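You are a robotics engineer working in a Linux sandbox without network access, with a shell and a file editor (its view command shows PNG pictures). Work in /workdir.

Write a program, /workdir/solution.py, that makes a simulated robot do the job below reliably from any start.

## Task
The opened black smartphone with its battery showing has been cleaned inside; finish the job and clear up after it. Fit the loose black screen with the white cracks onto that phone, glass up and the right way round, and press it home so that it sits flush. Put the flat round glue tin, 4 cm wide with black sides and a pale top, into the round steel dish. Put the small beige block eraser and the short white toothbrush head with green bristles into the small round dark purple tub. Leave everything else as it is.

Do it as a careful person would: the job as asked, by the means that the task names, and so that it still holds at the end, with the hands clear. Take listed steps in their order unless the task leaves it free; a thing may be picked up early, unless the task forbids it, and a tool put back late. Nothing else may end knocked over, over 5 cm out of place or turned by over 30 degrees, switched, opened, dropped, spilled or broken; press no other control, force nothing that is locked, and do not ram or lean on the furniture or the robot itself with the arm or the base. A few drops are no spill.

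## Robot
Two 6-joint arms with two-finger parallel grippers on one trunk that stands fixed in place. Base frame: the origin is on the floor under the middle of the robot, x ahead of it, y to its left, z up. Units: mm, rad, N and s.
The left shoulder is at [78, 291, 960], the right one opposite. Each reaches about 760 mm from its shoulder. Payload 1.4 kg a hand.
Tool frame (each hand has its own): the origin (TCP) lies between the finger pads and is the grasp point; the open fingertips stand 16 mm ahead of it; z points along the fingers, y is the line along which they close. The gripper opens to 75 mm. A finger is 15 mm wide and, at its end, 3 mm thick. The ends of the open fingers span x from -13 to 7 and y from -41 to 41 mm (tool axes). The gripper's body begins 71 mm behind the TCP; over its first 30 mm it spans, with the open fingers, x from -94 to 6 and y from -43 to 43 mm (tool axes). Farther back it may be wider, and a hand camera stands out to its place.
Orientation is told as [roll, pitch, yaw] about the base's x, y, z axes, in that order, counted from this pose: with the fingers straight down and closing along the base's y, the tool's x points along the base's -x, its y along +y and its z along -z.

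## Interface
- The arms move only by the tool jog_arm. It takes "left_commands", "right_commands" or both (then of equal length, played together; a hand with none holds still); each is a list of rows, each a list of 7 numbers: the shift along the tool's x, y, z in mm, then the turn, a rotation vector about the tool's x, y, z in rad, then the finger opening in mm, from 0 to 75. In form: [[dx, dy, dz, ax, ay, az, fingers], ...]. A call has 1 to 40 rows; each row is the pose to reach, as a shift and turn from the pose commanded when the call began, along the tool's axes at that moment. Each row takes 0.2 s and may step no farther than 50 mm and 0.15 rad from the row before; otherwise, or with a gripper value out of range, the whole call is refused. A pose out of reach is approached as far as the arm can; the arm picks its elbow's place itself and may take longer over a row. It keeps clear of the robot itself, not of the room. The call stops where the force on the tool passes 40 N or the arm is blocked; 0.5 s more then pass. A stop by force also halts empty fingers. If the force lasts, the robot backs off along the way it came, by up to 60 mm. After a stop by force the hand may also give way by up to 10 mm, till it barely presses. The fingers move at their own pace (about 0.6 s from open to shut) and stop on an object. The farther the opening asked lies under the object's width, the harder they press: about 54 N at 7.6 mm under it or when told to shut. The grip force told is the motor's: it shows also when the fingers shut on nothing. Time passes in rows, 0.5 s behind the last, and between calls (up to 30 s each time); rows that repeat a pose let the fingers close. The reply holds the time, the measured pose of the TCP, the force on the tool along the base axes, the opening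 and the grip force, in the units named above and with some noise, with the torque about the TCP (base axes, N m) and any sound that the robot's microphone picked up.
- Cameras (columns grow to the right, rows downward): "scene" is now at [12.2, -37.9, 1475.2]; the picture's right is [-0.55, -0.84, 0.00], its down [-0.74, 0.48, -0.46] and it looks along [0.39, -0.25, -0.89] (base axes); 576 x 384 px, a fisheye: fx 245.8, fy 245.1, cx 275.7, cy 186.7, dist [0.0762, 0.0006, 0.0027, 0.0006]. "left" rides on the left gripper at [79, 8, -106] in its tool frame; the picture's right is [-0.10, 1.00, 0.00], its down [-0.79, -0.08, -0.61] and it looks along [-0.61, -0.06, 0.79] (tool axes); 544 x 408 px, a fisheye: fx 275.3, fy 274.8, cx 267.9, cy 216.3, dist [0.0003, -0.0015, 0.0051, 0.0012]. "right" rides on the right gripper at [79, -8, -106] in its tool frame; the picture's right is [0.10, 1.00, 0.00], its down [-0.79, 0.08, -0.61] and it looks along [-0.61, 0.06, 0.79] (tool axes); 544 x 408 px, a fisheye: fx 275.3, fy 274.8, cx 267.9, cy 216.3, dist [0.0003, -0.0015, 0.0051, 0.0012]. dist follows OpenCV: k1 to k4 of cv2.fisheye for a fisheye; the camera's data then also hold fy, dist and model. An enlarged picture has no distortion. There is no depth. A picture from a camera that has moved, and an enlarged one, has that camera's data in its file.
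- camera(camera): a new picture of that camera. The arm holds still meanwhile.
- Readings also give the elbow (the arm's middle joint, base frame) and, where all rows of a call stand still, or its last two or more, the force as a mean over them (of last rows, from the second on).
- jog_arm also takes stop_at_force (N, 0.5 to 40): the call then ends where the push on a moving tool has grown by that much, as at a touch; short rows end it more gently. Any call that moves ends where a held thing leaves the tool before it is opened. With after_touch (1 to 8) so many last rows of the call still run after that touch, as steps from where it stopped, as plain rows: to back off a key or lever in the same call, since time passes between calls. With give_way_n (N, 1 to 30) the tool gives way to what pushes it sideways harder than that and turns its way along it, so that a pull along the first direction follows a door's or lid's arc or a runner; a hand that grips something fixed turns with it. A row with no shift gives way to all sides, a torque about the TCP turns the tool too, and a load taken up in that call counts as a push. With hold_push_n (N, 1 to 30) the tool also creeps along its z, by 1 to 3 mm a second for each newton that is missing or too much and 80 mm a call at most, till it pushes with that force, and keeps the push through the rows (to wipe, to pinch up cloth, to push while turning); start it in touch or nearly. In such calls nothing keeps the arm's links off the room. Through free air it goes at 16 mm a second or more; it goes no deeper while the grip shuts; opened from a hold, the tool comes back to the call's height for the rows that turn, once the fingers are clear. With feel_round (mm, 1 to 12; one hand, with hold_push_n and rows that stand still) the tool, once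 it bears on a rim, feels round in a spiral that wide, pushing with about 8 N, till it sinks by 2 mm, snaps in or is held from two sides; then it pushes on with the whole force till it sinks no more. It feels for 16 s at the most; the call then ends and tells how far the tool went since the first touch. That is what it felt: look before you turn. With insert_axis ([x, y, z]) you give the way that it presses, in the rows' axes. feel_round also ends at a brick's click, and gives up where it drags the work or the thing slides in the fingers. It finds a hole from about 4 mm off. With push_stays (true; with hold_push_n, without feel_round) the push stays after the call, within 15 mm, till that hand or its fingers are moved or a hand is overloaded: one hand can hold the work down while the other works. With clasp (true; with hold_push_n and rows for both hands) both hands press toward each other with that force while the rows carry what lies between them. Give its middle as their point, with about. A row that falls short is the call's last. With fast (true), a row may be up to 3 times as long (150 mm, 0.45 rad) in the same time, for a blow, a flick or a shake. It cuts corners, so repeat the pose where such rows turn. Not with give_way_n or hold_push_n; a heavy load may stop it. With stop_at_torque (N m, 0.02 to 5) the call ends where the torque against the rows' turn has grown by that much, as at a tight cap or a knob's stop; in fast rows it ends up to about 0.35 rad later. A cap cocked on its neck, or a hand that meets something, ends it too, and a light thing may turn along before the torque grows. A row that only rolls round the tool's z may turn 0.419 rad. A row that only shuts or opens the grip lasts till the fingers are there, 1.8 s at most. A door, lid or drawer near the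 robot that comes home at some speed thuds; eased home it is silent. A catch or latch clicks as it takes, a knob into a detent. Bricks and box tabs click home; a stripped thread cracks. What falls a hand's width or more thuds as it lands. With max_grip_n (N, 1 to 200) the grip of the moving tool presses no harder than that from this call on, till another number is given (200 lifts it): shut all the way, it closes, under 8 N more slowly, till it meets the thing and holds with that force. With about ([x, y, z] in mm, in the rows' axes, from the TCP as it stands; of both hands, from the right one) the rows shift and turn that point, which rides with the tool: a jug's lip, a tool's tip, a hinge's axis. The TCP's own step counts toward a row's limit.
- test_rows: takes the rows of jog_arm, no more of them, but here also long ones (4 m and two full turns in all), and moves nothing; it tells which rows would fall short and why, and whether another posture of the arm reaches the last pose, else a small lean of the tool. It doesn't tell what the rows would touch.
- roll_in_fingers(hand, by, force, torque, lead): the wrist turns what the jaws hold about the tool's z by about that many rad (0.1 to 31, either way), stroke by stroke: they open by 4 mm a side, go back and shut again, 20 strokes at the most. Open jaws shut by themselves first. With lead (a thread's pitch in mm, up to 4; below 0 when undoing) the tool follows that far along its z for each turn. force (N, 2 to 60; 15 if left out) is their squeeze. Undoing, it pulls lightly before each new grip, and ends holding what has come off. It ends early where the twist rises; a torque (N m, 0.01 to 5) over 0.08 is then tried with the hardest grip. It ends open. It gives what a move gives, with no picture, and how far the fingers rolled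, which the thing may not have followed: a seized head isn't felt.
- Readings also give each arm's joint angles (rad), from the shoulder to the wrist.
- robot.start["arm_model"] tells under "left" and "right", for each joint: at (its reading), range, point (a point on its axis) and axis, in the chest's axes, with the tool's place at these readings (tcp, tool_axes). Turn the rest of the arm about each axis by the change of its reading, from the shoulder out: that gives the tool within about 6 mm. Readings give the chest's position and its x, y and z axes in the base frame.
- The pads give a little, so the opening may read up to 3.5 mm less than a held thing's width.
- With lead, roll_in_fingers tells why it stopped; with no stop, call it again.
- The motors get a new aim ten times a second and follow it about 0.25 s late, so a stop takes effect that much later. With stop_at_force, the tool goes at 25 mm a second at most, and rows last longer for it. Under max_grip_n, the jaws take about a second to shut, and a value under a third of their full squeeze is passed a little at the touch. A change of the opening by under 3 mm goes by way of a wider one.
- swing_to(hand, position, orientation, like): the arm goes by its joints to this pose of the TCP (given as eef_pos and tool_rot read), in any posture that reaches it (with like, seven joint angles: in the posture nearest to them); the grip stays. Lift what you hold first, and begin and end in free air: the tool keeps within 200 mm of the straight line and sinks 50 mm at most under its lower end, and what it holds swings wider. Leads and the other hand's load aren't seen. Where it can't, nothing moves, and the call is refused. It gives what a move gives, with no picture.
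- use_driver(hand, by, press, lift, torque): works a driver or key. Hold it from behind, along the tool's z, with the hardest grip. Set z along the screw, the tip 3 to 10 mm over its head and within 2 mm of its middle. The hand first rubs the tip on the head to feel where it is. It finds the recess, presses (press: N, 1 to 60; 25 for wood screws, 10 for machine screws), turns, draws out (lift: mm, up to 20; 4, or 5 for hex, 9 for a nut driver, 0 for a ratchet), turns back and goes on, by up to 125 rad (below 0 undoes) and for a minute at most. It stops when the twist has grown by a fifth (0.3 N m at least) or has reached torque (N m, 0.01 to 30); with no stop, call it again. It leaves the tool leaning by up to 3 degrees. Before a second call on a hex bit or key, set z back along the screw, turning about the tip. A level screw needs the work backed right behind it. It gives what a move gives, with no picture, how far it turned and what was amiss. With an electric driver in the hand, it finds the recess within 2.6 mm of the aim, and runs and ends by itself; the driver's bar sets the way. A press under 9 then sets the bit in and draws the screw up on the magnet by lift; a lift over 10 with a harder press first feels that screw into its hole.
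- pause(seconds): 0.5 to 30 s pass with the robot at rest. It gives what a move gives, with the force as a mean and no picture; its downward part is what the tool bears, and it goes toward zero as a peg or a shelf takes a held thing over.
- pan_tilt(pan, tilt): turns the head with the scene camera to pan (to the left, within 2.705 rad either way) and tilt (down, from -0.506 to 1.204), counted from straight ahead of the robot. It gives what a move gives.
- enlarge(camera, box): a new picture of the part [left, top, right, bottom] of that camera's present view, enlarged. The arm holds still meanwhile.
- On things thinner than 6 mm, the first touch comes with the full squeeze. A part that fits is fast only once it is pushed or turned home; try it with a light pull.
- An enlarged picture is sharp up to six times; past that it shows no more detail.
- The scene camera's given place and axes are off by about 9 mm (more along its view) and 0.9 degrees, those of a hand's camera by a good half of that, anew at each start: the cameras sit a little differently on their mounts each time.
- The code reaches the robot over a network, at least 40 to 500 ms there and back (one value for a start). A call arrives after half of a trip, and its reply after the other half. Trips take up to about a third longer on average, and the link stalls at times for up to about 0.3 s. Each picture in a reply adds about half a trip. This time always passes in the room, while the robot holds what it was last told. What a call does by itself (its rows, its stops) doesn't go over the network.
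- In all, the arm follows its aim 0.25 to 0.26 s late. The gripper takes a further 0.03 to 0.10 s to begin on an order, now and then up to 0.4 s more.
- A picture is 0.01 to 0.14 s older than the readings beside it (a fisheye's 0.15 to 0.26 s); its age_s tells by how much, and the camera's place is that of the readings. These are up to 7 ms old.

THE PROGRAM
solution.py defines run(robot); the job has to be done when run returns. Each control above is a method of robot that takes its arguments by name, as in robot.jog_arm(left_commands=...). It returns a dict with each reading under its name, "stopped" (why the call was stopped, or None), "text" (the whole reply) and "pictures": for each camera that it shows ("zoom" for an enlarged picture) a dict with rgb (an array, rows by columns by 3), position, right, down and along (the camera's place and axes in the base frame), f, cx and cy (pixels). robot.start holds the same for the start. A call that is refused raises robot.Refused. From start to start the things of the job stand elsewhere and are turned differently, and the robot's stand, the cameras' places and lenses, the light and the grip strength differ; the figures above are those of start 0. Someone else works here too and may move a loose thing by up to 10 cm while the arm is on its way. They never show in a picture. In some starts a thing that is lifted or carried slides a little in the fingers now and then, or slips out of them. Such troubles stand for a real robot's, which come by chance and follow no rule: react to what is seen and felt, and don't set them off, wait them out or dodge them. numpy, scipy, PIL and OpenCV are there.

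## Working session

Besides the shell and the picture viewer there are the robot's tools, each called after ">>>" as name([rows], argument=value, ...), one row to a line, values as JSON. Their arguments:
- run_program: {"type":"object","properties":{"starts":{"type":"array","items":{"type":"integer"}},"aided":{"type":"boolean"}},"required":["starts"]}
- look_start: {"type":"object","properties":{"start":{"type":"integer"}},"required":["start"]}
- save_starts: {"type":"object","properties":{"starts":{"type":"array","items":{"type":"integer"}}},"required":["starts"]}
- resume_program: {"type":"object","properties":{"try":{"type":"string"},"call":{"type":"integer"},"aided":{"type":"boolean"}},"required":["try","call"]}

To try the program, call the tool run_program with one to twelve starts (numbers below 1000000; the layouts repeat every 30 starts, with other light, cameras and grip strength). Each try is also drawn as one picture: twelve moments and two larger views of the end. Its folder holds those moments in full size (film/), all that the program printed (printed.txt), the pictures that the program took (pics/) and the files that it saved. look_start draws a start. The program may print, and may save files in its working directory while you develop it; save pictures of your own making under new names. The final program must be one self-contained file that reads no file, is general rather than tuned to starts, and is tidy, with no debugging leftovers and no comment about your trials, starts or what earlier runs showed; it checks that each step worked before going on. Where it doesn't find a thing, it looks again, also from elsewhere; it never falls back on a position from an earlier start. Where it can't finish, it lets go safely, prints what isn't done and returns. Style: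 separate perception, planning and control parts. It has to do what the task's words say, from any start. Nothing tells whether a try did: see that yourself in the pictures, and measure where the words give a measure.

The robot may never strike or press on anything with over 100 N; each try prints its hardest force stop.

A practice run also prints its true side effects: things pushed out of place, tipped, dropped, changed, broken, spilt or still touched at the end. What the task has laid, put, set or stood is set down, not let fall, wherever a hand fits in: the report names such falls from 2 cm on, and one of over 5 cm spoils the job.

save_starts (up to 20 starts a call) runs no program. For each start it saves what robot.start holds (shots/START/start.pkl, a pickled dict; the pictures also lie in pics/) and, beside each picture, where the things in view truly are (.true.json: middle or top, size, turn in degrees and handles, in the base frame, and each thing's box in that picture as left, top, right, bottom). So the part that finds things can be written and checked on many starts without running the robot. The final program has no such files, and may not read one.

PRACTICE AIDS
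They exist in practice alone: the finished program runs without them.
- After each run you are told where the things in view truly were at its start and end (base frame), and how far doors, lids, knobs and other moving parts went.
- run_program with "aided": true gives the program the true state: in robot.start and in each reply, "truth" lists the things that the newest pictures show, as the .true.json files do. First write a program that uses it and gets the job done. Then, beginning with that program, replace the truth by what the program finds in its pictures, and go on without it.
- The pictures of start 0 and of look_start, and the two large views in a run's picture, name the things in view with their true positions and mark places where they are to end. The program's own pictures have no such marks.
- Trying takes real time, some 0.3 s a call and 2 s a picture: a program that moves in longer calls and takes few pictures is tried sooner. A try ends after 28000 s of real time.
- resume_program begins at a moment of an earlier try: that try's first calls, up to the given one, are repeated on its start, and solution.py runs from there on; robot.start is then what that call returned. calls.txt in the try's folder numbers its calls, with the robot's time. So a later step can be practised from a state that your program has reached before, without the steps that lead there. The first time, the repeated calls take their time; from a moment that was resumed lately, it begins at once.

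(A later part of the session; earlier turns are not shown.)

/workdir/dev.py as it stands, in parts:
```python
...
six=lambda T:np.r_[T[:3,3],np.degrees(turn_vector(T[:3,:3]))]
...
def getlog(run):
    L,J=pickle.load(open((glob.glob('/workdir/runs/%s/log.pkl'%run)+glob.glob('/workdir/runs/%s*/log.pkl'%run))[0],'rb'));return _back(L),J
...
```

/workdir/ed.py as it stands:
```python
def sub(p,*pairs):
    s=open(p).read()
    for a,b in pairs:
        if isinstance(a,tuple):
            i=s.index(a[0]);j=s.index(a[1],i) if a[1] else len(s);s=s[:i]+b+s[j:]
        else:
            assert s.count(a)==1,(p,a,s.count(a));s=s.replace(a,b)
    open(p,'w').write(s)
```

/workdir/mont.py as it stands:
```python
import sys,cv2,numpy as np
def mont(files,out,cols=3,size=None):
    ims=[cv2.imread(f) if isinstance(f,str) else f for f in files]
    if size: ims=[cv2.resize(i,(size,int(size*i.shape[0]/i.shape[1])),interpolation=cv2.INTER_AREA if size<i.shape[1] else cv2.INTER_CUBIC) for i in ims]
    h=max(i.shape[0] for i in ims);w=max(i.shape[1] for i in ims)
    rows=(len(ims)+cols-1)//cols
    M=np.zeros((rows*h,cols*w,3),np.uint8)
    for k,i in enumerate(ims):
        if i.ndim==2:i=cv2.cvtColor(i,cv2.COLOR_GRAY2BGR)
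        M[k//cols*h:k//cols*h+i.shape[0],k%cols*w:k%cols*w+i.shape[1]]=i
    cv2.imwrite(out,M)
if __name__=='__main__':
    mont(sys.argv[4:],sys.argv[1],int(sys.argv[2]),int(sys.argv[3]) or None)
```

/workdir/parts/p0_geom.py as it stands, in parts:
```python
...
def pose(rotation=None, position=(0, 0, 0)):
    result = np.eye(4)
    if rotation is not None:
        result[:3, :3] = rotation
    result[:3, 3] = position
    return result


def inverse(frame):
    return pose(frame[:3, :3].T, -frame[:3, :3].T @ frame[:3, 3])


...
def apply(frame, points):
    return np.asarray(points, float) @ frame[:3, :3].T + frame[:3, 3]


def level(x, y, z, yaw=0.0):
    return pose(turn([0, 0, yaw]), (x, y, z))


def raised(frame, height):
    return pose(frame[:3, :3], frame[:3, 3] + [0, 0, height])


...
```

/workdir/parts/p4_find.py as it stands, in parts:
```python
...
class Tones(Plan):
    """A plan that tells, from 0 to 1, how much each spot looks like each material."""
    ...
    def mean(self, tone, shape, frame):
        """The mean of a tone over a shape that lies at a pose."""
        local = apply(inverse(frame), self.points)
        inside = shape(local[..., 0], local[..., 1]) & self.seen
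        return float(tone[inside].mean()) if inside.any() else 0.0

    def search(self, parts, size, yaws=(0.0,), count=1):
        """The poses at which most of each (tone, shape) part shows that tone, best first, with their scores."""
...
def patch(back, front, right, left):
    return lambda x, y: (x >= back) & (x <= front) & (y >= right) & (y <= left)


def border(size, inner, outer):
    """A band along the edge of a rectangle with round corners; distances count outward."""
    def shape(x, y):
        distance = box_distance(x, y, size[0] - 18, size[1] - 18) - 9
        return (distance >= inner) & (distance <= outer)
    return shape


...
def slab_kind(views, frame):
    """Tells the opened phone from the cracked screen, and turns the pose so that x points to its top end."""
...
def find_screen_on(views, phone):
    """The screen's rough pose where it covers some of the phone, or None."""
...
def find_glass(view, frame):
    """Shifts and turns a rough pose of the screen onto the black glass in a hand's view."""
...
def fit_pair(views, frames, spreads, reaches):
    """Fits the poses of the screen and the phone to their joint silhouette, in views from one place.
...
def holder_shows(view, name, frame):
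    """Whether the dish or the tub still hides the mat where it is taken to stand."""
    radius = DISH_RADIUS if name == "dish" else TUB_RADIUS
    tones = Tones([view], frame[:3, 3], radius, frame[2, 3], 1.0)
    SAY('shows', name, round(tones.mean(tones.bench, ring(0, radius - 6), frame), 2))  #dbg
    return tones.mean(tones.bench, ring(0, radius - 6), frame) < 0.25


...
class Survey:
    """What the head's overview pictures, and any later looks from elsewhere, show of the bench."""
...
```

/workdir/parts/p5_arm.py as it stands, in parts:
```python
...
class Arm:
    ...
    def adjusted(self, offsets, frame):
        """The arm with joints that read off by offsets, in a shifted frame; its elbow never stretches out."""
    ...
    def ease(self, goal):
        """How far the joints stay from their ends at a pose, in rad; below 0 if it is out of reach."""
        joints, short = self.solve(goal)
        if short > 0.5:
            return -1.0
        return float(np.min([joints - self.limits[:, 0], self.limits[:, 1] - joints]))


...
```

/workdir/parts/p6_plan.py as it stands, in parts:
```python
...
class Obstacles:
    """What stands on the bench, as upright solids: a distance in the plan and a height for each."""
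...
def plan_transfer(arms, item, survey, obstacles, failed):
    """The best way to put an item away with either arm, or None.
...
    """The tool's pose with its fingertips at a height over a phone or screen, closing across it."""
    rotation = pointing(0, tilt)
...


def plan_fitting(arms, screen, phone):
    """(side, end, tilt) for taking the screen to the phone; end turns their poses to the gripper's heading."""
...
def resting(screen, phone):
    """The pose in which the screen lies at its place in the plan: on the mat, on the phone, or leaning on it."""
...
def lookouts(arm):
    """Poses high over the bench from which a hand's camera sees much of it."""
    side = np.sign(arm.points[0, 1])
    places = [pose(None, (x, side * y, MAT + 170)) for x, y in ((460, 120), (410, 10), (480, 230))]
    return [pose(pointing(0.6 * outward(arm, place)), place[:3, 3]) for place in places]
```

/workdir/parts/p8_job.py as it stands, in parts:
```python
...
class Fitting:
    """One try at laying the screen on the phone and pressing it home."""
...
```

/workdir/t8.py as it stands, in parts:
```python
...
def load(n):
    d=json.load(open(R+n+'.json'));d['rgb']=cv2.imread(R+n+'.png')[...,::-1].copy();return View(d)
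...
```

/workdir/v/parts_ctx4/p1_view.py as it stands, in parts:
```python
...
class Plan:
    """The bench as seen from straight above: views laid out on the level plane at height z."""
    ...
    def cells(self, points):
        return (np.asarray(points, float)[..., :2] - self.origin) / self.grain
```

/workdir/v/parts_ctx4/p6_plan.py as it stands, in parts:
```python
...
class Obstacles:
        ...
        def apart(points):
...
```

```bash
        self.taken_at = hand.pose()
        self.held = apply(inverse(hand.pose()) @ frame, item.body)
        self.held[:, 1] -= self.held[:, 1].mean()
        hand.leave_place()

    def carry(self, goal):
        """Carries the thing low over the bench to a pose, or to just above it."""
        points = np.vstack([gripper_points(self.item.width), self.held])
        self.hand.move(*self.obstacles.way(self.hand.pose(), goal, points), pace=18)
        self.check_hold()

    def check_hold(self):
        if not self.holding():
            raise Halted(f"the {self.item.name} has slipped out")

    def put(self):
        hand, item = self.hand, self.item
        holder = self.survey.things[item.holder]
        height = holder[2, 3] + 8 - apply(holder @ self.plan.release, self.held)[:, 2].min()
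        self.carry(raised(holder @ self.plan.release, height))
        SAY('carried', apply(hand.pose(), self.held).mean(0), TR(hand, item.name))  #dbg
        release = self.see_holder() @ self.plan.release
        hand.settle(raised(release, height - 3), 1.5, pace=8, tries=3)
        self.check_hold()
        hand.move(release, pace=6, learn=0)
        KEEP('release', item.name, hand.picture(), hand.pose(), self.held)  #dbg
        SAY('lowered', hand.miss(release)[:3], apply(hand.pose(), self.held).mean(0), 'low', apply(hand.pose(), self.held)[:, 2].min(), TR(hand, item.name, item.holder))  #dbg
        self.let_go()
        SAY('let go', TR(hand, item.name, item.holder))  #dbg

    def put_back(self):
        try:
            self.carry(self.taken_at)
            self.hand.move(raised(self.taken_at, 2), pace=5, learn=0)
        finally:
            self.let_go()

    def let_go(self):
        self.hand.fingers(self.hand.width() + SPARE_OPENING, rows=4)


class Fitting:
    """One try at laying the screen on the phone and pressing it home."""

    # How far the screen's and the phone's poses may be off at a look.
    LOOSE = [5, 5, 4, 0.03, 0.012, 0.05], [4, 4, 3, 0.008, 0.008, 0.03]
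    LIFTED = [4, 1.5, 2, 0.03, 0.06, 0.02], [3, 3, 2, 0.005, 0.005, 0.02]
    CARRIED = [0.4, 0.4, 1.5, 0.01, 0.02, 0.005], [4, 4, 2, 0.005, 0.005, 0.02]
    HOVERING = [0.3, 0.3, 0.7, 0.005, 0.01, 0.004], [1.5, 1.2, 0.7, 0.002, 0.002, 0.006]

    def __init__(self, hand, end, tilt, bench_map, screen, phone):
        self.hand, self.tilt, self.map = hand, tilt, bench_map
        self.screen, self.phone = screen @ end, phone @ end
        self.held, self.taken_at = None, None
        self.home = False

    def run(self):
        snaps = self.hand.snaps
        self.approach()
        in_place = np.all(np.abs(self.offset()[:2]) < 1.5)
        if not in_place:
            self.take()
            try:
                self.lay()
            except Halted:
                if self.holding():
                    self.put_back()
                raise
        self.press(snaps)
        self.home = self.hand.snaps > snaps or in_place

    def over(self, frame, height, along=0.0):
        return over(frame, height, along, self.tilt)

    def holding(self):
        return 66 < self.hand.width() < 70.4

    def offset(self):
        """The screen's place and yaw as counted from the phone."""
        gap = inverse(self.phone) @ self.screen
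        return np.r_[gap[:3, 3], yaw_of(gap)]

    def see(self, spreads, reaches, wide=None):
        """Looks at the screen and the phone; tells for each what share of its edge was found."""
        hand = self.hand
        if self.held is not None:
            if not self.holding():
                raise Halted("the screen has slipped out")
            self.screen = hand.pose() @ self.held
        wide = wide or hand.picture()
        views = [wide, hand.enlarged(wide, corners(self.screen, (185, 75)))]
        frames, shares = fit_pair(views, [self.screen, self.phone], spreads, reaches)
        KEEP('see', views, hand.pose(), [self.screen, self.phone], frames, shares, self.held, spreads, reaches)  #dbg
        SAY('see', np.round(100 * np.array(shares)).astype(int), 'ds', six(inverse(self.screen) @ frames[0]), 'dp', six(inverse(self.phone) @ frames[1])[[0, 1, 2, 5]], 'rel', six(inverse(frames[1]) @ frames[0]))  #dbg
        self.screen, self.phone = (new if share > 0.4 else old for old, new, share in zip((self.screen, self.phone), frames, shares))
        if self.held is not None:
            self.held = inverse(hand.pose()) @ self.screen
        return shares

    def approach(self):
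        hand = self.hand
        hand.opening = 64.0
        hand.reach_out(self.over(self.screen, 60, 20))
        wide = hand.located_picture(self.map)
        self.screen = find_glass(wide, self.screen)
        screen_share, phone_share = self.see(self.LOOSE, (6, 3, 1.5, 1), wide)
        if max(screen_share, phone_share * (apart(self.screen, self.phone) < 5)) < 0.4:
            raise Halted("the screen is not where it was")

    def take(self):
        """Rests the fingertips on the glass and spreads them over its edges, so that they find even a narrow gap."""
        hand = self.hand
        for _ in range(3):
            hand.settle(self.over(self.screen, 6.5), 1.0, pace=10)
            if max(self.see(self.LIFTED if self.held else self.LOOSE, (5, 3, 1.5, 1))) < 0.4:
                raise Halted("the screen is not where it was")
            miss = np.abs(hand.miss(self.over(self.screen, 6.5)))
            if miss[1] < 1.2 and miss[3:].max() < 0.015:
                break
        for height in (2.7, 0.2, -1.8):
            hand.nudge(self.over(self.screen, height), 0, 2)
        SAY('on glass', hand.miss(self.over(self.screen, 0))[:3])  #dbg
        hand.fingers(OPEN)
        self.see(self.LIFTED, (4, 2, 1))
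        for height in (-3.3, -5.3, -6.3):
            hand.nudge(self.over(self.screen, height), 0, 2)
        self.close_on_edges()
        self.taken_at = hand.pose()
        self.held = inverse(hand.pose()) @ self.screen
        self.held[1:3, 3] = 0, np.clip(self.held[2, 3], 12, 15)
        hand.rise(max(PHONE_TOP + 12 - self.screen[2, 3], 10), pace=4)

    def close_on_edges(self):
        """Shuts the fingers; tries higher if they caught the phone under the screen, lower if they passed over it."""
        hand = self.hand
        for _ in range(5):
            SAY('closing at', hand.miss(self.over(self.screen, 0))[:3], TR(hand, 'phone', 'screen'))  #dbg
            hand.fingers(55, force=20, rows=6)
            SAY('width', hand.width())  #dbg
            if self.holding():
                return
            height = hand.miss(self.over(self.screen, 0))[2]
            aim = max(1.0 - height, -2.0) if hand.width() > 70 else -height - 1.3
            hand.fingers(OPEN)
            hand.settle(self.over(self.screen, aim), (1.5, 1.0, 0.4), tries=4)
        raise Halted("the fingers missed the screen")

    def above(self, height, along=0.0):
        """The tool's pose that holds the screen's top face at a height over the phone."""
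        return self.phone @ pose(None, (along, 0, height)) @ inverse(self.held)

    def lay(self):
        """Shows the camera the screen's near end, then the phone's, and lines the two up just over the rim."""
        hand = self.hand
        self.see(self.LIFTED, (5, 3, 2, 1))
        hand.move(self.above(12, -8), pace=10)
        self.see((self.LIFTED[0], self.HOVERING[1]), (5, 3, 2, 1))
        SAY('held', six(pose(DOWN) @ self.held), TR(hand, 'phone', 'screen'))  #dbg
        hand.move(self.above(10, 12), pace=6)
        if self.see(self.CARRIED, (9, 5, 2, 1))[1] < 0.5:
            raise Halted("the phone is not where it was")
        for _ in range(6):
            hand.settle(self.above(5.8, 0.4), (0.6, 0.6, 1.2), pace=4, tries=5)
            self.see(self.HOVERING, (3, 1.5, 1))
            along, across, height, yaw = self.offset()
            if abs(along - 0.3) < 0.9 and abs(across) < 0.9 and height < 7.5 and abs(yaw) < 0.012:
                break
        SAY('down', TR(hand, 'phone', 'screen'))  #dbg
        hand.fingers(OPEN, rows=4)
        self.held = None
        hand.rise(10, pace=4)
        SAY('laid', TR(hand, 'phone', 'screen'))  #dbg

    def put_back(self):
        try:
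            self.hand.move(raised(self.taken_at, 14), pace=10)
            self.hand.move(raised(self.taken_at, 3), pace=4, learn=0)
        finally:
            self.hand.fingers(OPEN, rows=4)

    def press(self, snaps):
        """Presses the glass till it snaps in; the soft arm turns each mm of aim beyond it into about a newton."""
        hand = self.hand
        hand.fingers(30.0)
        hand.move(self.over(self.phone, 10), pace=8)
        for depth in (7, 14):
            hand.move(self.over(self.phone, -depth), pace=3, learn=0)
            SAY('pressed', hand.snaps, hand.miss(self.over(self.phone, 2))[:3], hand.reply[hand.side + '_ft_force'], TR(hand, 'phone', 'screen'))  #dbg
            if hand.snaps > snaps:
                break


class Job:
    """Runs the steps, looks at the outcome of each, and tries again where it is not as wanted."""

    TRIES = 6

    def __init__(self, robot):
        self.hands = {side: Hand(robot, side) for side in ("left", "right")}
        for hand in self.hands.values():
            hand.get_ready()
        self.head = Head(robot)
        self.survey = self.head.survey()
        for hand in self.hands.values():
            self.look_out(hand, lambda view: bool(hand.calibration.fixes))

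    def arms(self):
        return {side: hand.arm for side, hand in self.hands.items() if hand.calibration.fixes}

    def look_out(self, hand, enough):
        """Takes pictures from high over the bench till one of them is enough."""
        try:
            for number, place in enumerate(lookouts(hand.arm)):
                (hand.move if number else hand.reach_out)(place)
                if enough(hand.located_picture(self.survey.map)):
                    break
        except Halted as reason:
            print("Could not look from there:", reason)
        hand.withdraw()

    def seek(self, settled):
        """Looks again with the head, then with each hand, till settled() holds; tells whether it does."""
        def enough(view):
            self.survey.add([view])
            SURVEY(self.survey)  #dbg
            return settled()

        if not settled():
            self.survey = self.head.survey()
        for side in self.arms():
            if not settled():
                self.look_out(self.hands[side], enough)
        return settled()

    def attempt(self, action):
        """Runs one try of a step, clears the view of the bench and surveys the outcome."""
        try:
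            action.run()
        except Halted as reason:
            print("Starting over:", reason)
            SAY('HALTED', reason)  #dbg
        action.hand.withdraw()
        self.survey = self.head.survey()

    def screen_and_phone(self, last_phone):
        """Their poses, or None; a phone that the screen has come to cover is where it was last seen."""
        screen, phone = (self.survey.things.get(name) for name in ("screen", "phone"))
        if (screen is None or phone is None) and last_phone is not None:
            phone = last_phone if phone is None else phone
            screen = find_screen_on(self.survey.looks[-1], phone)
        return None if screen is None or phone is None else (resting(screen, phone), phone)

    def fit_screen(self):
        phone = None
        for _ in range(self.TRIES):
            if not self.seek(lambda: self.screen_and_phone(phone) is not None):
                return False
            screen, phone = self.screen_and_phone(phone)
            plan = plan_fitting(self.arms(), screen, phone)
            SAY('PLAN screen', plan and (plan[0], plan[2]), six(screen), six(phone))  #dbg
            if plan is None:
                return False
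            side, end, tilt = plan
            fitting = Fitting(self.hands[side], end, tilt, self.survey.map, screen, phone)
            self.attempt(fitting)
            if fitting.home:
                return True
            phone = laid_flat(fitting.phone @ end, PHONE_TOP)
        return False

    def stow(self, item):
        names, failed = (item.name, item.holder), []
        for tries_left in range(self.TRIES, -1, -1):
            if not self.seek(lambda: self.survey.lies_outside(*names) or self.survey.lies_inside(*names)):
                return False
            if self.survey.lies_inside(*names):
                return True
            obstacles = Obstacles(self.survey, item.name)
            plan = plan_transfer(self.arms(), item, self.survey, obstacles, failed) if tries_left else None
            SAY('PLAN', item.name, plan and (plan.side, round(plan.grip_yaw, 2), plan.grip_tilt, plan.deeper))  #dbg
            if plan is None:
                return False
            self.attempt(Stowing(self.hands[plan.side], item, plan, self.survey, obstacles))
            failed.append(plan)


def run(robot):
    job = Job(robot)
    undone = [] if job.fit_screen() else ["the screen is not pressed home on the phone"]
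    undone += [f"the {item.name} is not in the {item.holder}" for item in ITEMS if not job.stow(item)]
    print("Not done: " + "; ".join(undone) if undone else "The job is done.")
E
python3 - <<'E'
from ed import sub
sub('parts/p8_job.py',('self.LIFTED if self.held else self.LOOSE','self.LOOSE'))
sub('parts/p7_hand.py',
(('    def calibrate(self):','def box_round'),'''    def get_ready(self):
        """Draws back from wherever it starts, parks, and finds its camera's place."""
        drawn_back = self.pose()
        drawn_back[0, 3] = min(drawn_back[0, 3], 200)
        try:
            self.move(drawn_back)
        except Halted as reason:
            print("Could not draw back:", reason)
        self.withdraw()
        self.find_mount()

    def find_mount(self):
        """Finds where the camera sits on the hand from the outline of its fingers."""
        sightings = []
        for opening in (36.0, OPEN):
            self.fingers(opening, rows=4)
            view = View(self._call(self.robot.enlarge, camera=self.side, box=[150, 130, 390, 370])["pictures"]["zoom"])
            view.pose = self.mount
            sightings.append((view, finger_outline(opening)))
        tool, share = fit_outline(sightings, np.eye(4), [5, 5, 5, 0.007, 0.007, 0.007], (14, 8, 4, 2, 1), brightness)
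        self.mount = inverse(tool) @ self.mount
        KEEP('fing', self.side, sightings, share)  #dbg
        SAY('calib', round(share, 2), self.mount[:3, 3])  #dbg


'''))
sub('parts/p6_plan.py',
('''    dip: float            # how far its far end is lowered to go into the holder
''','''    dip: float            # how far its far end is lowered to go into the holder
    span: float           # how far from its expected place a hand's camera seeks it
    rises: tuple          # at which heights beside the expected one
    noise: tuple          # the finder's error along and across it
'''),
(('ITEMS = [','HOLDER_DEPTHS'),'''ITEMS = [
    Item("tin", "dish", drum(TIN_WIDTH, TIN_HEIGHT), width=TIN_WIDTH, opening=55, depth=8.5, holds=(0,), dip=0.0,
         span=50, rises=(0, -3, 3, 7), noise=(0.8, 0.8)),
    Item("eraser", "tub", drum(ERASER_WIDTH + 3, ERASER_HEIGHT), width=ERASER_WIDTH, opening=33, depth=4.5, holds=(0,),
         dip=0.0, span=40, rises=(0,), noise=(0.5, 0.5)),
    Item("brush", "tub", BRUSH_BODY, width=BRUSH_NECK, opening=18, depth=3.5, holds=(-2, -7), dip=0.62,
         span=55, rises=(0,), noise=(2.5, 0.5)),
]
'''),
('''    side: str
    hold: float''','''    side: str
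    place: np.ndarray
    deeper: float
    hold: float'''),
('''    """The best way to put an item away with either arm, or None; ways like those that failed count less."""
    frame, holder = survey.things[item.name], survey.things[item.holder]
    plans = []''','''    """The best way to put an item away with either arm, or None.

    Ways like those that failed at the same place count less, and the fingers go deeper after them.
    """
    frame, holder = survey.things[item.name], survey.things[item.holder]
    failed, plans = [plan for plan in failed if apart(plan.place, frame) < 10], []'''),
('Transfer(side, hold, yaw,','Transfer(side, frame, min(len(failed), 2), hold, yaw,'),
('def over(frame, height, along=0.0, across=0.0, tilt=0.0):','def over(frame, height, along=0.0, tilt=0.0):'),
('np.array([along, across, height])','np.array([along, 0, height])'))
s=open('parts/x_debug.py').read().replace('h.arm.used','h.nominal.used').replace('h.arm.forward(h.command)','h.nominal.forward(h.command)');open('parts/x_debug.py','w').write(s)
E
./mk.sh; tail -50 parts/p6_plan.py
```

```text
def plan_transfer(arms, item, survey, obstacles, failed):
    """The best way to put an item away with either arm, or None.

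    Ways like those that failed at the same place count less, and the fingers go deeper after them.
    """
    frame, holder = survey.things[item.name], survey.things[item.holder]
    failed, plans = [plan for plan in failed if apart(plan.place, frame) < 10], []
    for (side, arm), tilt in itertools.product(arms.items(), (0.2, 0.35, 0.5, 0.6, 0.7, 0.78)):
        merit, hold, yaw = best_grip(arm, item, frame, tilt, obstacles)
        if merit > -np.inf and tilt >= item.dip - 0.15:
            held = apply(inverse(grip_pose(item, frame, hold, yaw, tilt)) @ frame, item.body)
            more, release = best_release(arm, item, held, tilt, holder, obstacles)
            if more > -np.inf:
                merit += more - tilt - sum(plan.side == side and abs(plan.grip_tilt - tilt) < 0.05 for plan in failed)
                plans.append(Transfer(side, frame, min(len(failed), 2), hold, yaw, tilt, inverse(holder) @ release, merit))
    return max(plans, key=lambda plan: plan.merit, default=None)


def over(frame, height, along=0.0, tilt=0.0):
    """The tool's pose with its fingertips at a height over a phone or screen, closing across it."""
    rotation = pointing(0, tilt)
    return frame @ pose(rotation, np.array([along, 0, height]) - rotation @ [6 * np.sign(tilt), 0, 16])


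def plan_fitting(arms, screen, phone):
    """(side, end, tilt) for taking the screen to the phone; end turns their poses to the gripper's heading."""
    plans = []
    for tilt in (0.0, 0.2, 0.4):
        for (side, arm), yaw in itertools.product(arms.items(), (0, np.pi)):
            end = level(0, 0, 0, yaw)
            merit = min(reach_merit(arm, over(frame @ end, 0, tilt=tilt)) for frame in (screen, phone))
            if merit > -np.inf:
                plans.append((merit + 0.1 * min(arm.ease(over(phone @ end, 0, tilt=tilt)), 1) - 3 * tilt, (side, end, tilt)))
    return max(plans, key=lambda plan: plan[0], default=(0, None))[1]


def resting(screen, phone):
    """The pose in which the screen lies at its place in the plan: on the mat, on the phone, or leaning on it."""
    flat = laid_flat(screen, 0)
    points = grid(np.linspace(-75, 75, 51), np.linspace(-33, 33, 34), [0])
    floor = np.where(box_distance(*apply(inverse(phone) @ flat, points).T[:2], *PHONE_SIZE) < 0, PHONE_TOP + 2, SCREEN_TOP)
    ahead, aside, height = linprog([0, 0, 1], -(points + [0, 0, 1]), -floor, bounds=(None, None)).x
    return flat @ pose(turn([aside, -ahead, 0]), (0, 0, height))


def lookouts(arm):
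    """Poses high over the bench from which a hand's camera sees much of it."""
    side = np.sign(arm.points[0, 1])
    places = [pose(None, (x, side * y, MAT + 170)) for x, y in ((460, 120), (410, 10), (480, 230))]
    return [pose(pointing(0.6 * outward(arm, place)), place[:3, 3]) for place in places]
```

```bash
cd /workdir; cat > a.py <<'E'
from dev import *
import dev
dev.SAY=lambda *a:None
for s in (3,2,7,15,28):
    L,J=getlog('023_start%d'%s)
    st=pickle.load(open('shots/%d/start.pkl'%s,'rb'))
    T=[k[1] for k in L if k[0]=='tiles']
    t=time.time();S=Survey(T[0]);t=time.time()-t
    true={3:(459,-44),2:(409,-44),7:(459,-94),15:(459,6),28:(409,6)}[s]
    off=S.things['phone'][:3,3]-[*true,770]
    arms={h:Arm(st,h).adjusted(np.zeros(6),pose(None,off)) for h in ('left','right')}
    print(s,round(t,1),'look',[[round(a.ease(l),2) for l in lookouts(a)] for a in arms.values()],end=' ')
    p=plan_fitting(arms,resting(S.things['screen'],S.things['phone']),S.things['phone']);print('screen',p[0],p[2],round(arms[p[0]].ease(over(S.things['phone']@p[1],0,tilt=p[2])),2))
    for it in ITEMS:
        for use in (('left','right'),('left',),('right',)):
            t=time.time();p=plan_transfer({h:arms[h] for h in use},it,S,Obstacles(S,it.name),[])
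            if p is None: print('    ',it.name,use,None);continue
            rel=S.things[it.holder]@p.release
            print('    ',it.name,use,p.side,p.grip_tilt,'rel tilt %.2f'%np.arccos(-rel[2,2]),'merit %.1f'%p.merit,'ease %.2f %.2f'%(arms[p.side].ease(rel),arms[p.side].ease(raised(rel,55))),'t %.1f'%(time.time()-t))
E
python3 a.py; cat > b.py <<'E'
from dev import *
import dev
for run in sorted(glob.glob('runs/023_*')):
    L,J=getlog(run[5:]);o=[]
    dev.SAY=lambda *a:o.append(a[1][0]+str(a[2]))
    for k in L:
        if k[0]=='sight' and k[1] in('dish','tub'): holder_shows(k[2],k[1],k[4])
    k=[k for k in L if k[0]=='see'][0];v=k[1][0]
    g=find_glass(v,k[4]@level(6,-8,0,.05))
    T=[k[1] for k in L if k[0]=='tiles'];ph=Survey(T[0]).things['phone']
    ph2=T[1][0].pose@inverse(T[0][0].pose)@ph
    f=find_screen_on(T[1],ph2)
    print(run[5:],o,six(inverse(k[4])@g)[[0,1,5]].round(1),None if f is None else six(inverse(ph2)@resting(f,ph2)).round(1))
E
python3 b.py
```

```text
3 5.0 look [[0.03, -1.0, 0.1], [0.02, -1.0, 0.09]] screen right 0.0 0.42
     tin ('left', 'right') right 0.5 rel tilt 0.80 merit 9.5 ease 0.27 0.09 t 1.0
     tin ('left',) left 0.5 rel tilt 0.80 merit 9.3 ease 0.67 0.59 t 0.5
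     tin ('right',) right 0.5 rel tilt 0.80 merit 9.5 ease 0.27 0.09 t 0.5
     eraser ('left', 'right') right 0.5 rel tilt 0.35 merit 9.0 ease 0.86 0.75 t 0.7
     eraser ('left',) left 0.7 rel tilt 0.40 merit 8.8 ease 1.01 1.09 t 0.3
     eraser ('right',) right 0.5 rel tilt 0.35 merit 9.0 ease 0.86 0.75 t 0.3
     brush ('left', 'right') left 0.5 rel tilt 0.12 merit 9.1 ease 0.46 0.29 t 0.3
     brush ('left',) left 0.5 rel tilt 0.12 merit 9.1 ease 0.46 0.29 t 0.1
     brush ('right',) None
2 4.9 look [[0.02, -1.0, 0.09], [0.02, -1.0, 0.09]] screen right 0.0 0.6
     tin ('left', 'right') right 0.35 rel tilt 0.65 merit 9.9 ease 0.33 0.14 t 0.8
     tin ('left',) left 0.35 rel tilt 0.65 merit 9.6 ease 0.69 0.58 t 0.4
     tin ('right',) right 0.35 rel tilt 0.65 merit 9.9 ease 0.33 0.14 t 0.4
     eraser ('left', 'right') right 0.35 rel tilt 0.20 merit 9.2 ease 0.73 0.55 t 0.7
     eraser ('left',) left 0.6 rel tilt 0.30 merit 8.8 ease 0.97 0.99 t 0.4
     eraser ('right',) right 0.35 rel tilt 0.20 merit 9.2 ease 0.73 0.55 t 0.3
     brush ('left', 'right') left 0.5 rel tilt 0.12 merit 9.1 ease 0.56 0.39 t 0.4
     brush ('left',) left 0.5 rel tilt 0.12 merit 9.1 ease 0.56 0.39 t 0.1
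     brush ('right',) None
7 5.3 look [[-1.0, -1.0, -1.0], [-1.0, -1.0, -1.0]] screen right 0.0 0.56
     tin ('left', 'right') right 0.78 rel tilt 0.78 merit 8.3 ease 0.51 0.41 t 1.2
     tin ('left',) left 0.5 rel tilt 0.80 merit 6.6 ease 0.43 0.31 t 0.6
     tin ('right',) right 0.78 rel tilt 0.78 merit 8.3 ease 0.51 0.41 t 0.5
     eraser ('left', 'right') right 0.5 rel tilt 0.35 merit 9.1 ease 1.00 0.83 t 0.6
     eraser ('left',) left 0.78 rel tilt 0.48 merit 8.4 ease 1.07 1.15 t 0.3
     eraser ('right',) right 0.5 rel tilt 0.35 merit 9.1 ease 1.00 0.83 t 0.3
     brush ('left', 'right') left 0.5 rel tilt 0.12 merit 8.9 ease 0.34 0.17 t 0.3
     brush ('left',) left 0.5 rel tilt 0.12 merit 8.9 ease 0.34 0.17 t 0.1
     brush ('right',) None
15 4.7 look [[-1.0, -1.0, 0.04], [-1.0, -1.0, 0.0]] screen left 0.2 0.57
     tin ('left', 'right') left 0.35 rel tilt 0.65 merit 7.4 ease 0.50 0.36 t 1.1
     tin ('left',) left 0.35 rel tilt 0.65 merit 7.4 ease 0.50 0.36 t 0.4
     tin ('right',) right 0.78 rel tilt 1.08 merit 5.8 ease 0.28 0.23 t 0.7
     eraser ('left', 'right') left 0.6 rel tilt 0.30 merit 8.8 ease 1.02 0.98 t 0.7
     eraser ('left',) left 0.6 rel tilt 0.30 merit 8.8 ease 1.02 0.98 t 0.3
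     eraser ('right',) right 0.7 rel tilt 0.40 merit 8.8 ease 0.50 0.35 t 0.3
     brush ('left', 'right') left 0.5 rel tilt 0.12 merit 9.0 ease 0.54 0.36 t 0.3
     brush ('left',) left 0.5 rel tilt 0.12 merit 9.0 ease 0.54 0.36 t 0.1
     brush ('right',) None
28 4.7 look [[-1.0, -1.0, -1.0], [-1.0, -1.0, 0.0]] screen left 0.0 0.5
     tin ('left', 'right') left 0.2 rel tilt 0.50 merit 9.9 ease 0.57 0.42 t 0.7
     tin ('left',) left 0.2 rel tilt 0.50 merit 9.9 ease 0.57 0.42 t 0.3
     tin ('right',) right 0.5 rel tilt 0.80 merit 8.4 ease 0.48 0.37 t 0.4
     eraser ('left', 'right') right 0.5 rel tilt 0.35 merit 9.0 ease 0.66 0.54 t 0.6
     eraser ('left',) left 0.5 rel tilt 0.35 merit 8.9 ease 0.76 0.85 t 0.3
     eraser ('right',) right 0.5 rel tilt 0.35 merit 9.0 ease 0.66 0.54 t 0.3
     brush ('left', 'right') left 0.5 rel tilt 0.12 merit 9.1 ease 0.65 0.47 t 0.3
     brush ('left',) left 0.5 rel tilt 0.12 merit 9.1 ease 0.65 0.47 t 0.1
     brush ('right',) None
023_start10 ['d0.0', 'd0.01', 't0.06', 't0.0'] [ 0.3 -5.4 -1.6] [ 0.3  4.   2.   0.  -0.1  0.1]
023_start11 ['d0.0', 't0.03', 't0.0'] [ 0.  -0.5  1.4] [ 0.2 80.7 -3.7  0.   0.1  3.4]
023_start12 ['d0.0', 't0.02'] [-0.5 -4.7 -1.6] [ 0.5 -0.5  2.   0.1  0.2  1.5]
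023_start13 ['d0.16', 'd0.0', 't0.15', 't0.01'] [-0.7 -0.5 -0.1] [ 0.5 -0.5  2.   0.   0.1 -0.7]
023_start14 ['d0.0', 't0.03', 't0.0'] [ 0.1 -1.2  1.4] [0.4 1.  2.  0.  0.1 0.4]
023_start15 ['d0.0', 't0.06', 't0.01'] [ 0.1 -1.9  1.4] [ 0.5 -0.5  2.   0.  -0.3 -0.4]
023_start2 ['d0.0', 't0.68'] [ 0.1 -1.2  1.4] [0.4 1.  2.  0.  0.2 1.1]
023_start28 ['d0.0', 't0.04', 't0.0'] [-0.1  0.9  1.4] [0.2 5.5 2.  0.1 0.1 3. ]
023_start3 ['d0.0', 't0.0', 't0.0'] [ 0.1 -1.2  1.4] [ 0.6 -2.   2.   0.1 -0.2 -0.2]
023_start6 ['d0.0', 't0.46', 't0.0', 't0.0'] [ 0.1 -1.9  1.4] [ 0.5 -0.5  2.   0.1 -0.1  1.1]
023_start7 ['d0.0', 't0.03', 't0.0'] [ 0.7  0.2 -0.1] [ 0.5 -0.5  2.  -0.   0.2  0.4]
023_start9 ['d0.0', 't0.02', 't0.14'] [ 0.3 -5.4 -1.6] [ 0.5 -0.5  2.   0.  -0.1  0.1]
```

```bash
cd /workdir; cat > b.py <<'E'
from dev import *
import dev
ims=[]
for s in (11,10,28):
    L,J=getlog('023_start%d'%s)
    T=[k[1] for k in L if k[0]=='tiles'];ph=Survey(T[0]).things['phone']
    phone=T[1][0].pose@inverse(T[0][0].pose)@ph;views=T[1]
    tones = Tones(views, phone[:3, 3], 190, PHONE_TOP + 1, 1.5)
    under = border(PHONE_SIZE, -np.inf, 2)(*np.moveaxis(apply(inverse(phone), tones.points), 2, 0)[:2])
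    parts = [(1 - tones.bench, border(SCREEN_SIZE, -4, 0)), (1 - tones.bench, border(SCREEN_SIZE, -40, -4)),
             (np.maximum(tones.bench, 0.9 * under).astype(np.float32), border(SCREEN_SIZE, 1, 5))]
    for frame, score in tones.search(parts, 92, np.radians(np.arange(0, 180, 3)), 4):
        t2 = Tones(views, frame[:3, 3], 90, frame[2, 3], 0.6)
        print(s,six(inverse(phone)@frame).round(1),round(score,2),slab_kind(views,frame)[0],[round(t2.mean(t2.busy, patch(-62, 62, 6, 30), f),2) for f in (frame, frame@level(0,0,0,np.pi))])
    P=Plan(views,phone[:3,3],100,771,.4);im=np.clip(P.rgb,0,255).astype(np.uint8)[...,::-1].copy()
    for u,w in P.cells(apply(phone,PHONE_OUTLINE.points)): cv2.circle(im,(int(u),int(w)),1,(0,0,255),-1)
    ims.append(im)
mont(ims,'v/m.png',3)
E
python3 b.py
```

```text
11 [ 0.7 -3.5  1.   0.   0.1  0.4] 0.96 phone [0.54, 0.6]
11 [ 0.2 80.7  1.   0.   0.1  3.4] 0.84 screen [0.3, 0.0]
11 [-39.3  37.7   1.1  -0.    0.1 -86.6] 0.67 phone [0.3, 0.3]
11 [41.7 39.5  1.   0.1  0.  90.4] 0.66 None [0.42, 0.27]
10 [ 0.3  4.   1.   0.  -0.1  0.1] 0.95 screen [0.3, 0.0]
10 [-35.6   0.5   1.    0.   -0.1   3.1] 0.53 screen [0.22, 0.06]
10 [36.4  3.   1.   0.  -0.1  3.1] 0.51 screen [0.3, 0.04]
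10 [ 14.2 -29.8   1.    0.1  -0.1 -35.9] 0.41 None [0.15, 0.23]
28 [0.2 5.5 1.  0.1 0.1 3. ] 0.93 screen [0.27, 0.0]
28 [-37.2   3.6   1.1   0.1   0.1   3. ] 0.52 screen [0.22, 0.03]
28 [36.2  5.9  0.9  0.1  0.1  3. ] 0.52 screen [0.29, 0.02]
28 [ 15.6 -29.7   0.9   0.    0.1 -39. ] 0.4 None [0.14, 0.22]
```

View /workdir/v/m.png

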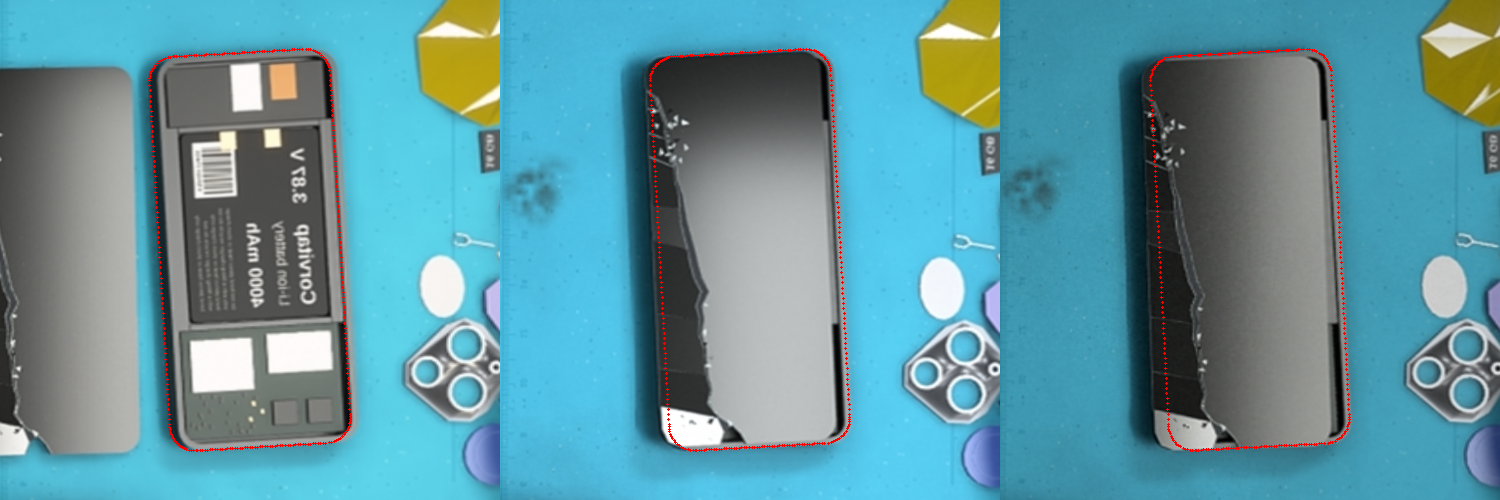

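```bash
cd /workdir; python3 - <<'E'
from ed import sub
sub('parts/p6_plan.py',('((460, 120), (410, 10), (480, 230))','((400, 140), (340, 40), (430, 250))'))
sub('parts/p8_job.py',('''        self.screen = find_glass(wide, self.screen)
''','''        if apart(self.screen, self.phone) < SCREEN_SIZE[1]:
            self.screen = find_glass(wide, self.screen)
'''))
E
./mk.sh; cat > b.py <<'E'
from dev import *
import dev
st=pickle.load(open('shots/0/start.pkl','rb'))
for h in ('left','right'):
    a=Arm(st,h).adjusted(np.zeros(6),np.eye(4));print([round(a.ease(l),2) for l in lookouts(a)])
for run in sorted(glob.glob('runs/023_*')):
    L,J=getlog(run[5:])
    say=open(run+'/say.txt').read().split('\n')
    for k in [k for k in L if k[0]=='laid'][:1]:
        w,z,tool,P=k[1:]
        S=find_glass(w,P@level(2,-3,2,.02));r0=six(inverse(P)@S)
        (S2,P2),sh=fit_pair([w,z],[S,P],Fitting.LOOSE,(6,3,1.5,1))
        print(run[9:],r0[[0,1,5]].round(1),six(inverse(P2)@S2).round(1),np.round(sh,2),[l[12:75] for l in say if l.startswith('laid')][0])
E
python3 b.py
```

```text
[0.23, 0.22, 0.23]
[0.23, 0.21, 0.23]
start11 [-0.1 -2.2 -0.4] [ -2.9 -10.6   1.9   0.6   0.6  -0.3] [0.99 0.92] [462, -44, 766], -93, 0, [763, 770]) screen=([451, -41, 771], -
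start12 [-0.1 -1.5 -0.4] [-1.   0.   4.  -0.9  0.1  0.1] [0.96 0.  ] [460, -44, 766], -93, 0, [763, 770]) screen=([460, -43, 771], -
start13 [-0.2  0.6 -0.4] [-0.5  0.9  1.7 -0.1 -0.1  0.6] [0.96 0.97] [459, -94, 766], -93, 0, [763, 770]) screen=([457, -93, 771], -
start14 [-0.8 -0.9 -0.4] [-1.4 -2.2  1.6  0.9  0.1  0.1] [1.   0.95] [460, -44, 766], -93, 0, [763, 770]) screen=([457, -43, 771], -
start15 [-0.2  0.6 -0.4] [-1.5 -0.1  2.9  0.5 -0.1  0.2] [0.95 1.  ] [460, 6, 766], -93, 0, [763, 770]) screen=([459, 6, 771], -93, 
start2 [ 0.6 -2.2 -0.4] [-0.8  0.1  2.6 -0.2 -0.1  0.5] [0.92 0.99] [409, -44, 766], -93, 0, [763, 770]) screen=([408, -42, 771], -
start28 [-2.2 -1.6  1.1] [-0.8 -6.9  2.  -0.6  0.8  1.1] [0.96 0.98] [410, 6, 766], -93, 0, [763, 770]) screen=([403, 7, 771], -92, 
start3 [ 0.6 -2.2 -0.4] [-1.5 -0.2  4.6 -0.8  0.   0. ] [0.96 0.  ] [461, -44, 766], -93, 0, [763, 770]) screen=([461, -42, 771], -
start6 [-0.8 -0.9 -0.4] [-1.2 -1.6  2.3 -1.1  0.2  0.1] [1.   0.92] [460, -44, 766], -93, 0, [763, 770]) screen=([458, -44, 771], -
start7 [-0.2 -0.1 -0.4] [ 0.3  0.7  2.1  0.7 -0.4 -0.1] [0.94 0.97] [459, -94, 766], -93, 0, [763, 770]) screen=([458, -92, 771], -
start9 [-0.9 -0.2 -0.4] [ 0.7  1.3  2.2  0.1 -0.1  0. ] [0.96 0.98] [410, -44, 766], -93, 0, [763, 770]) screen=([408, -42, 771], -
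```

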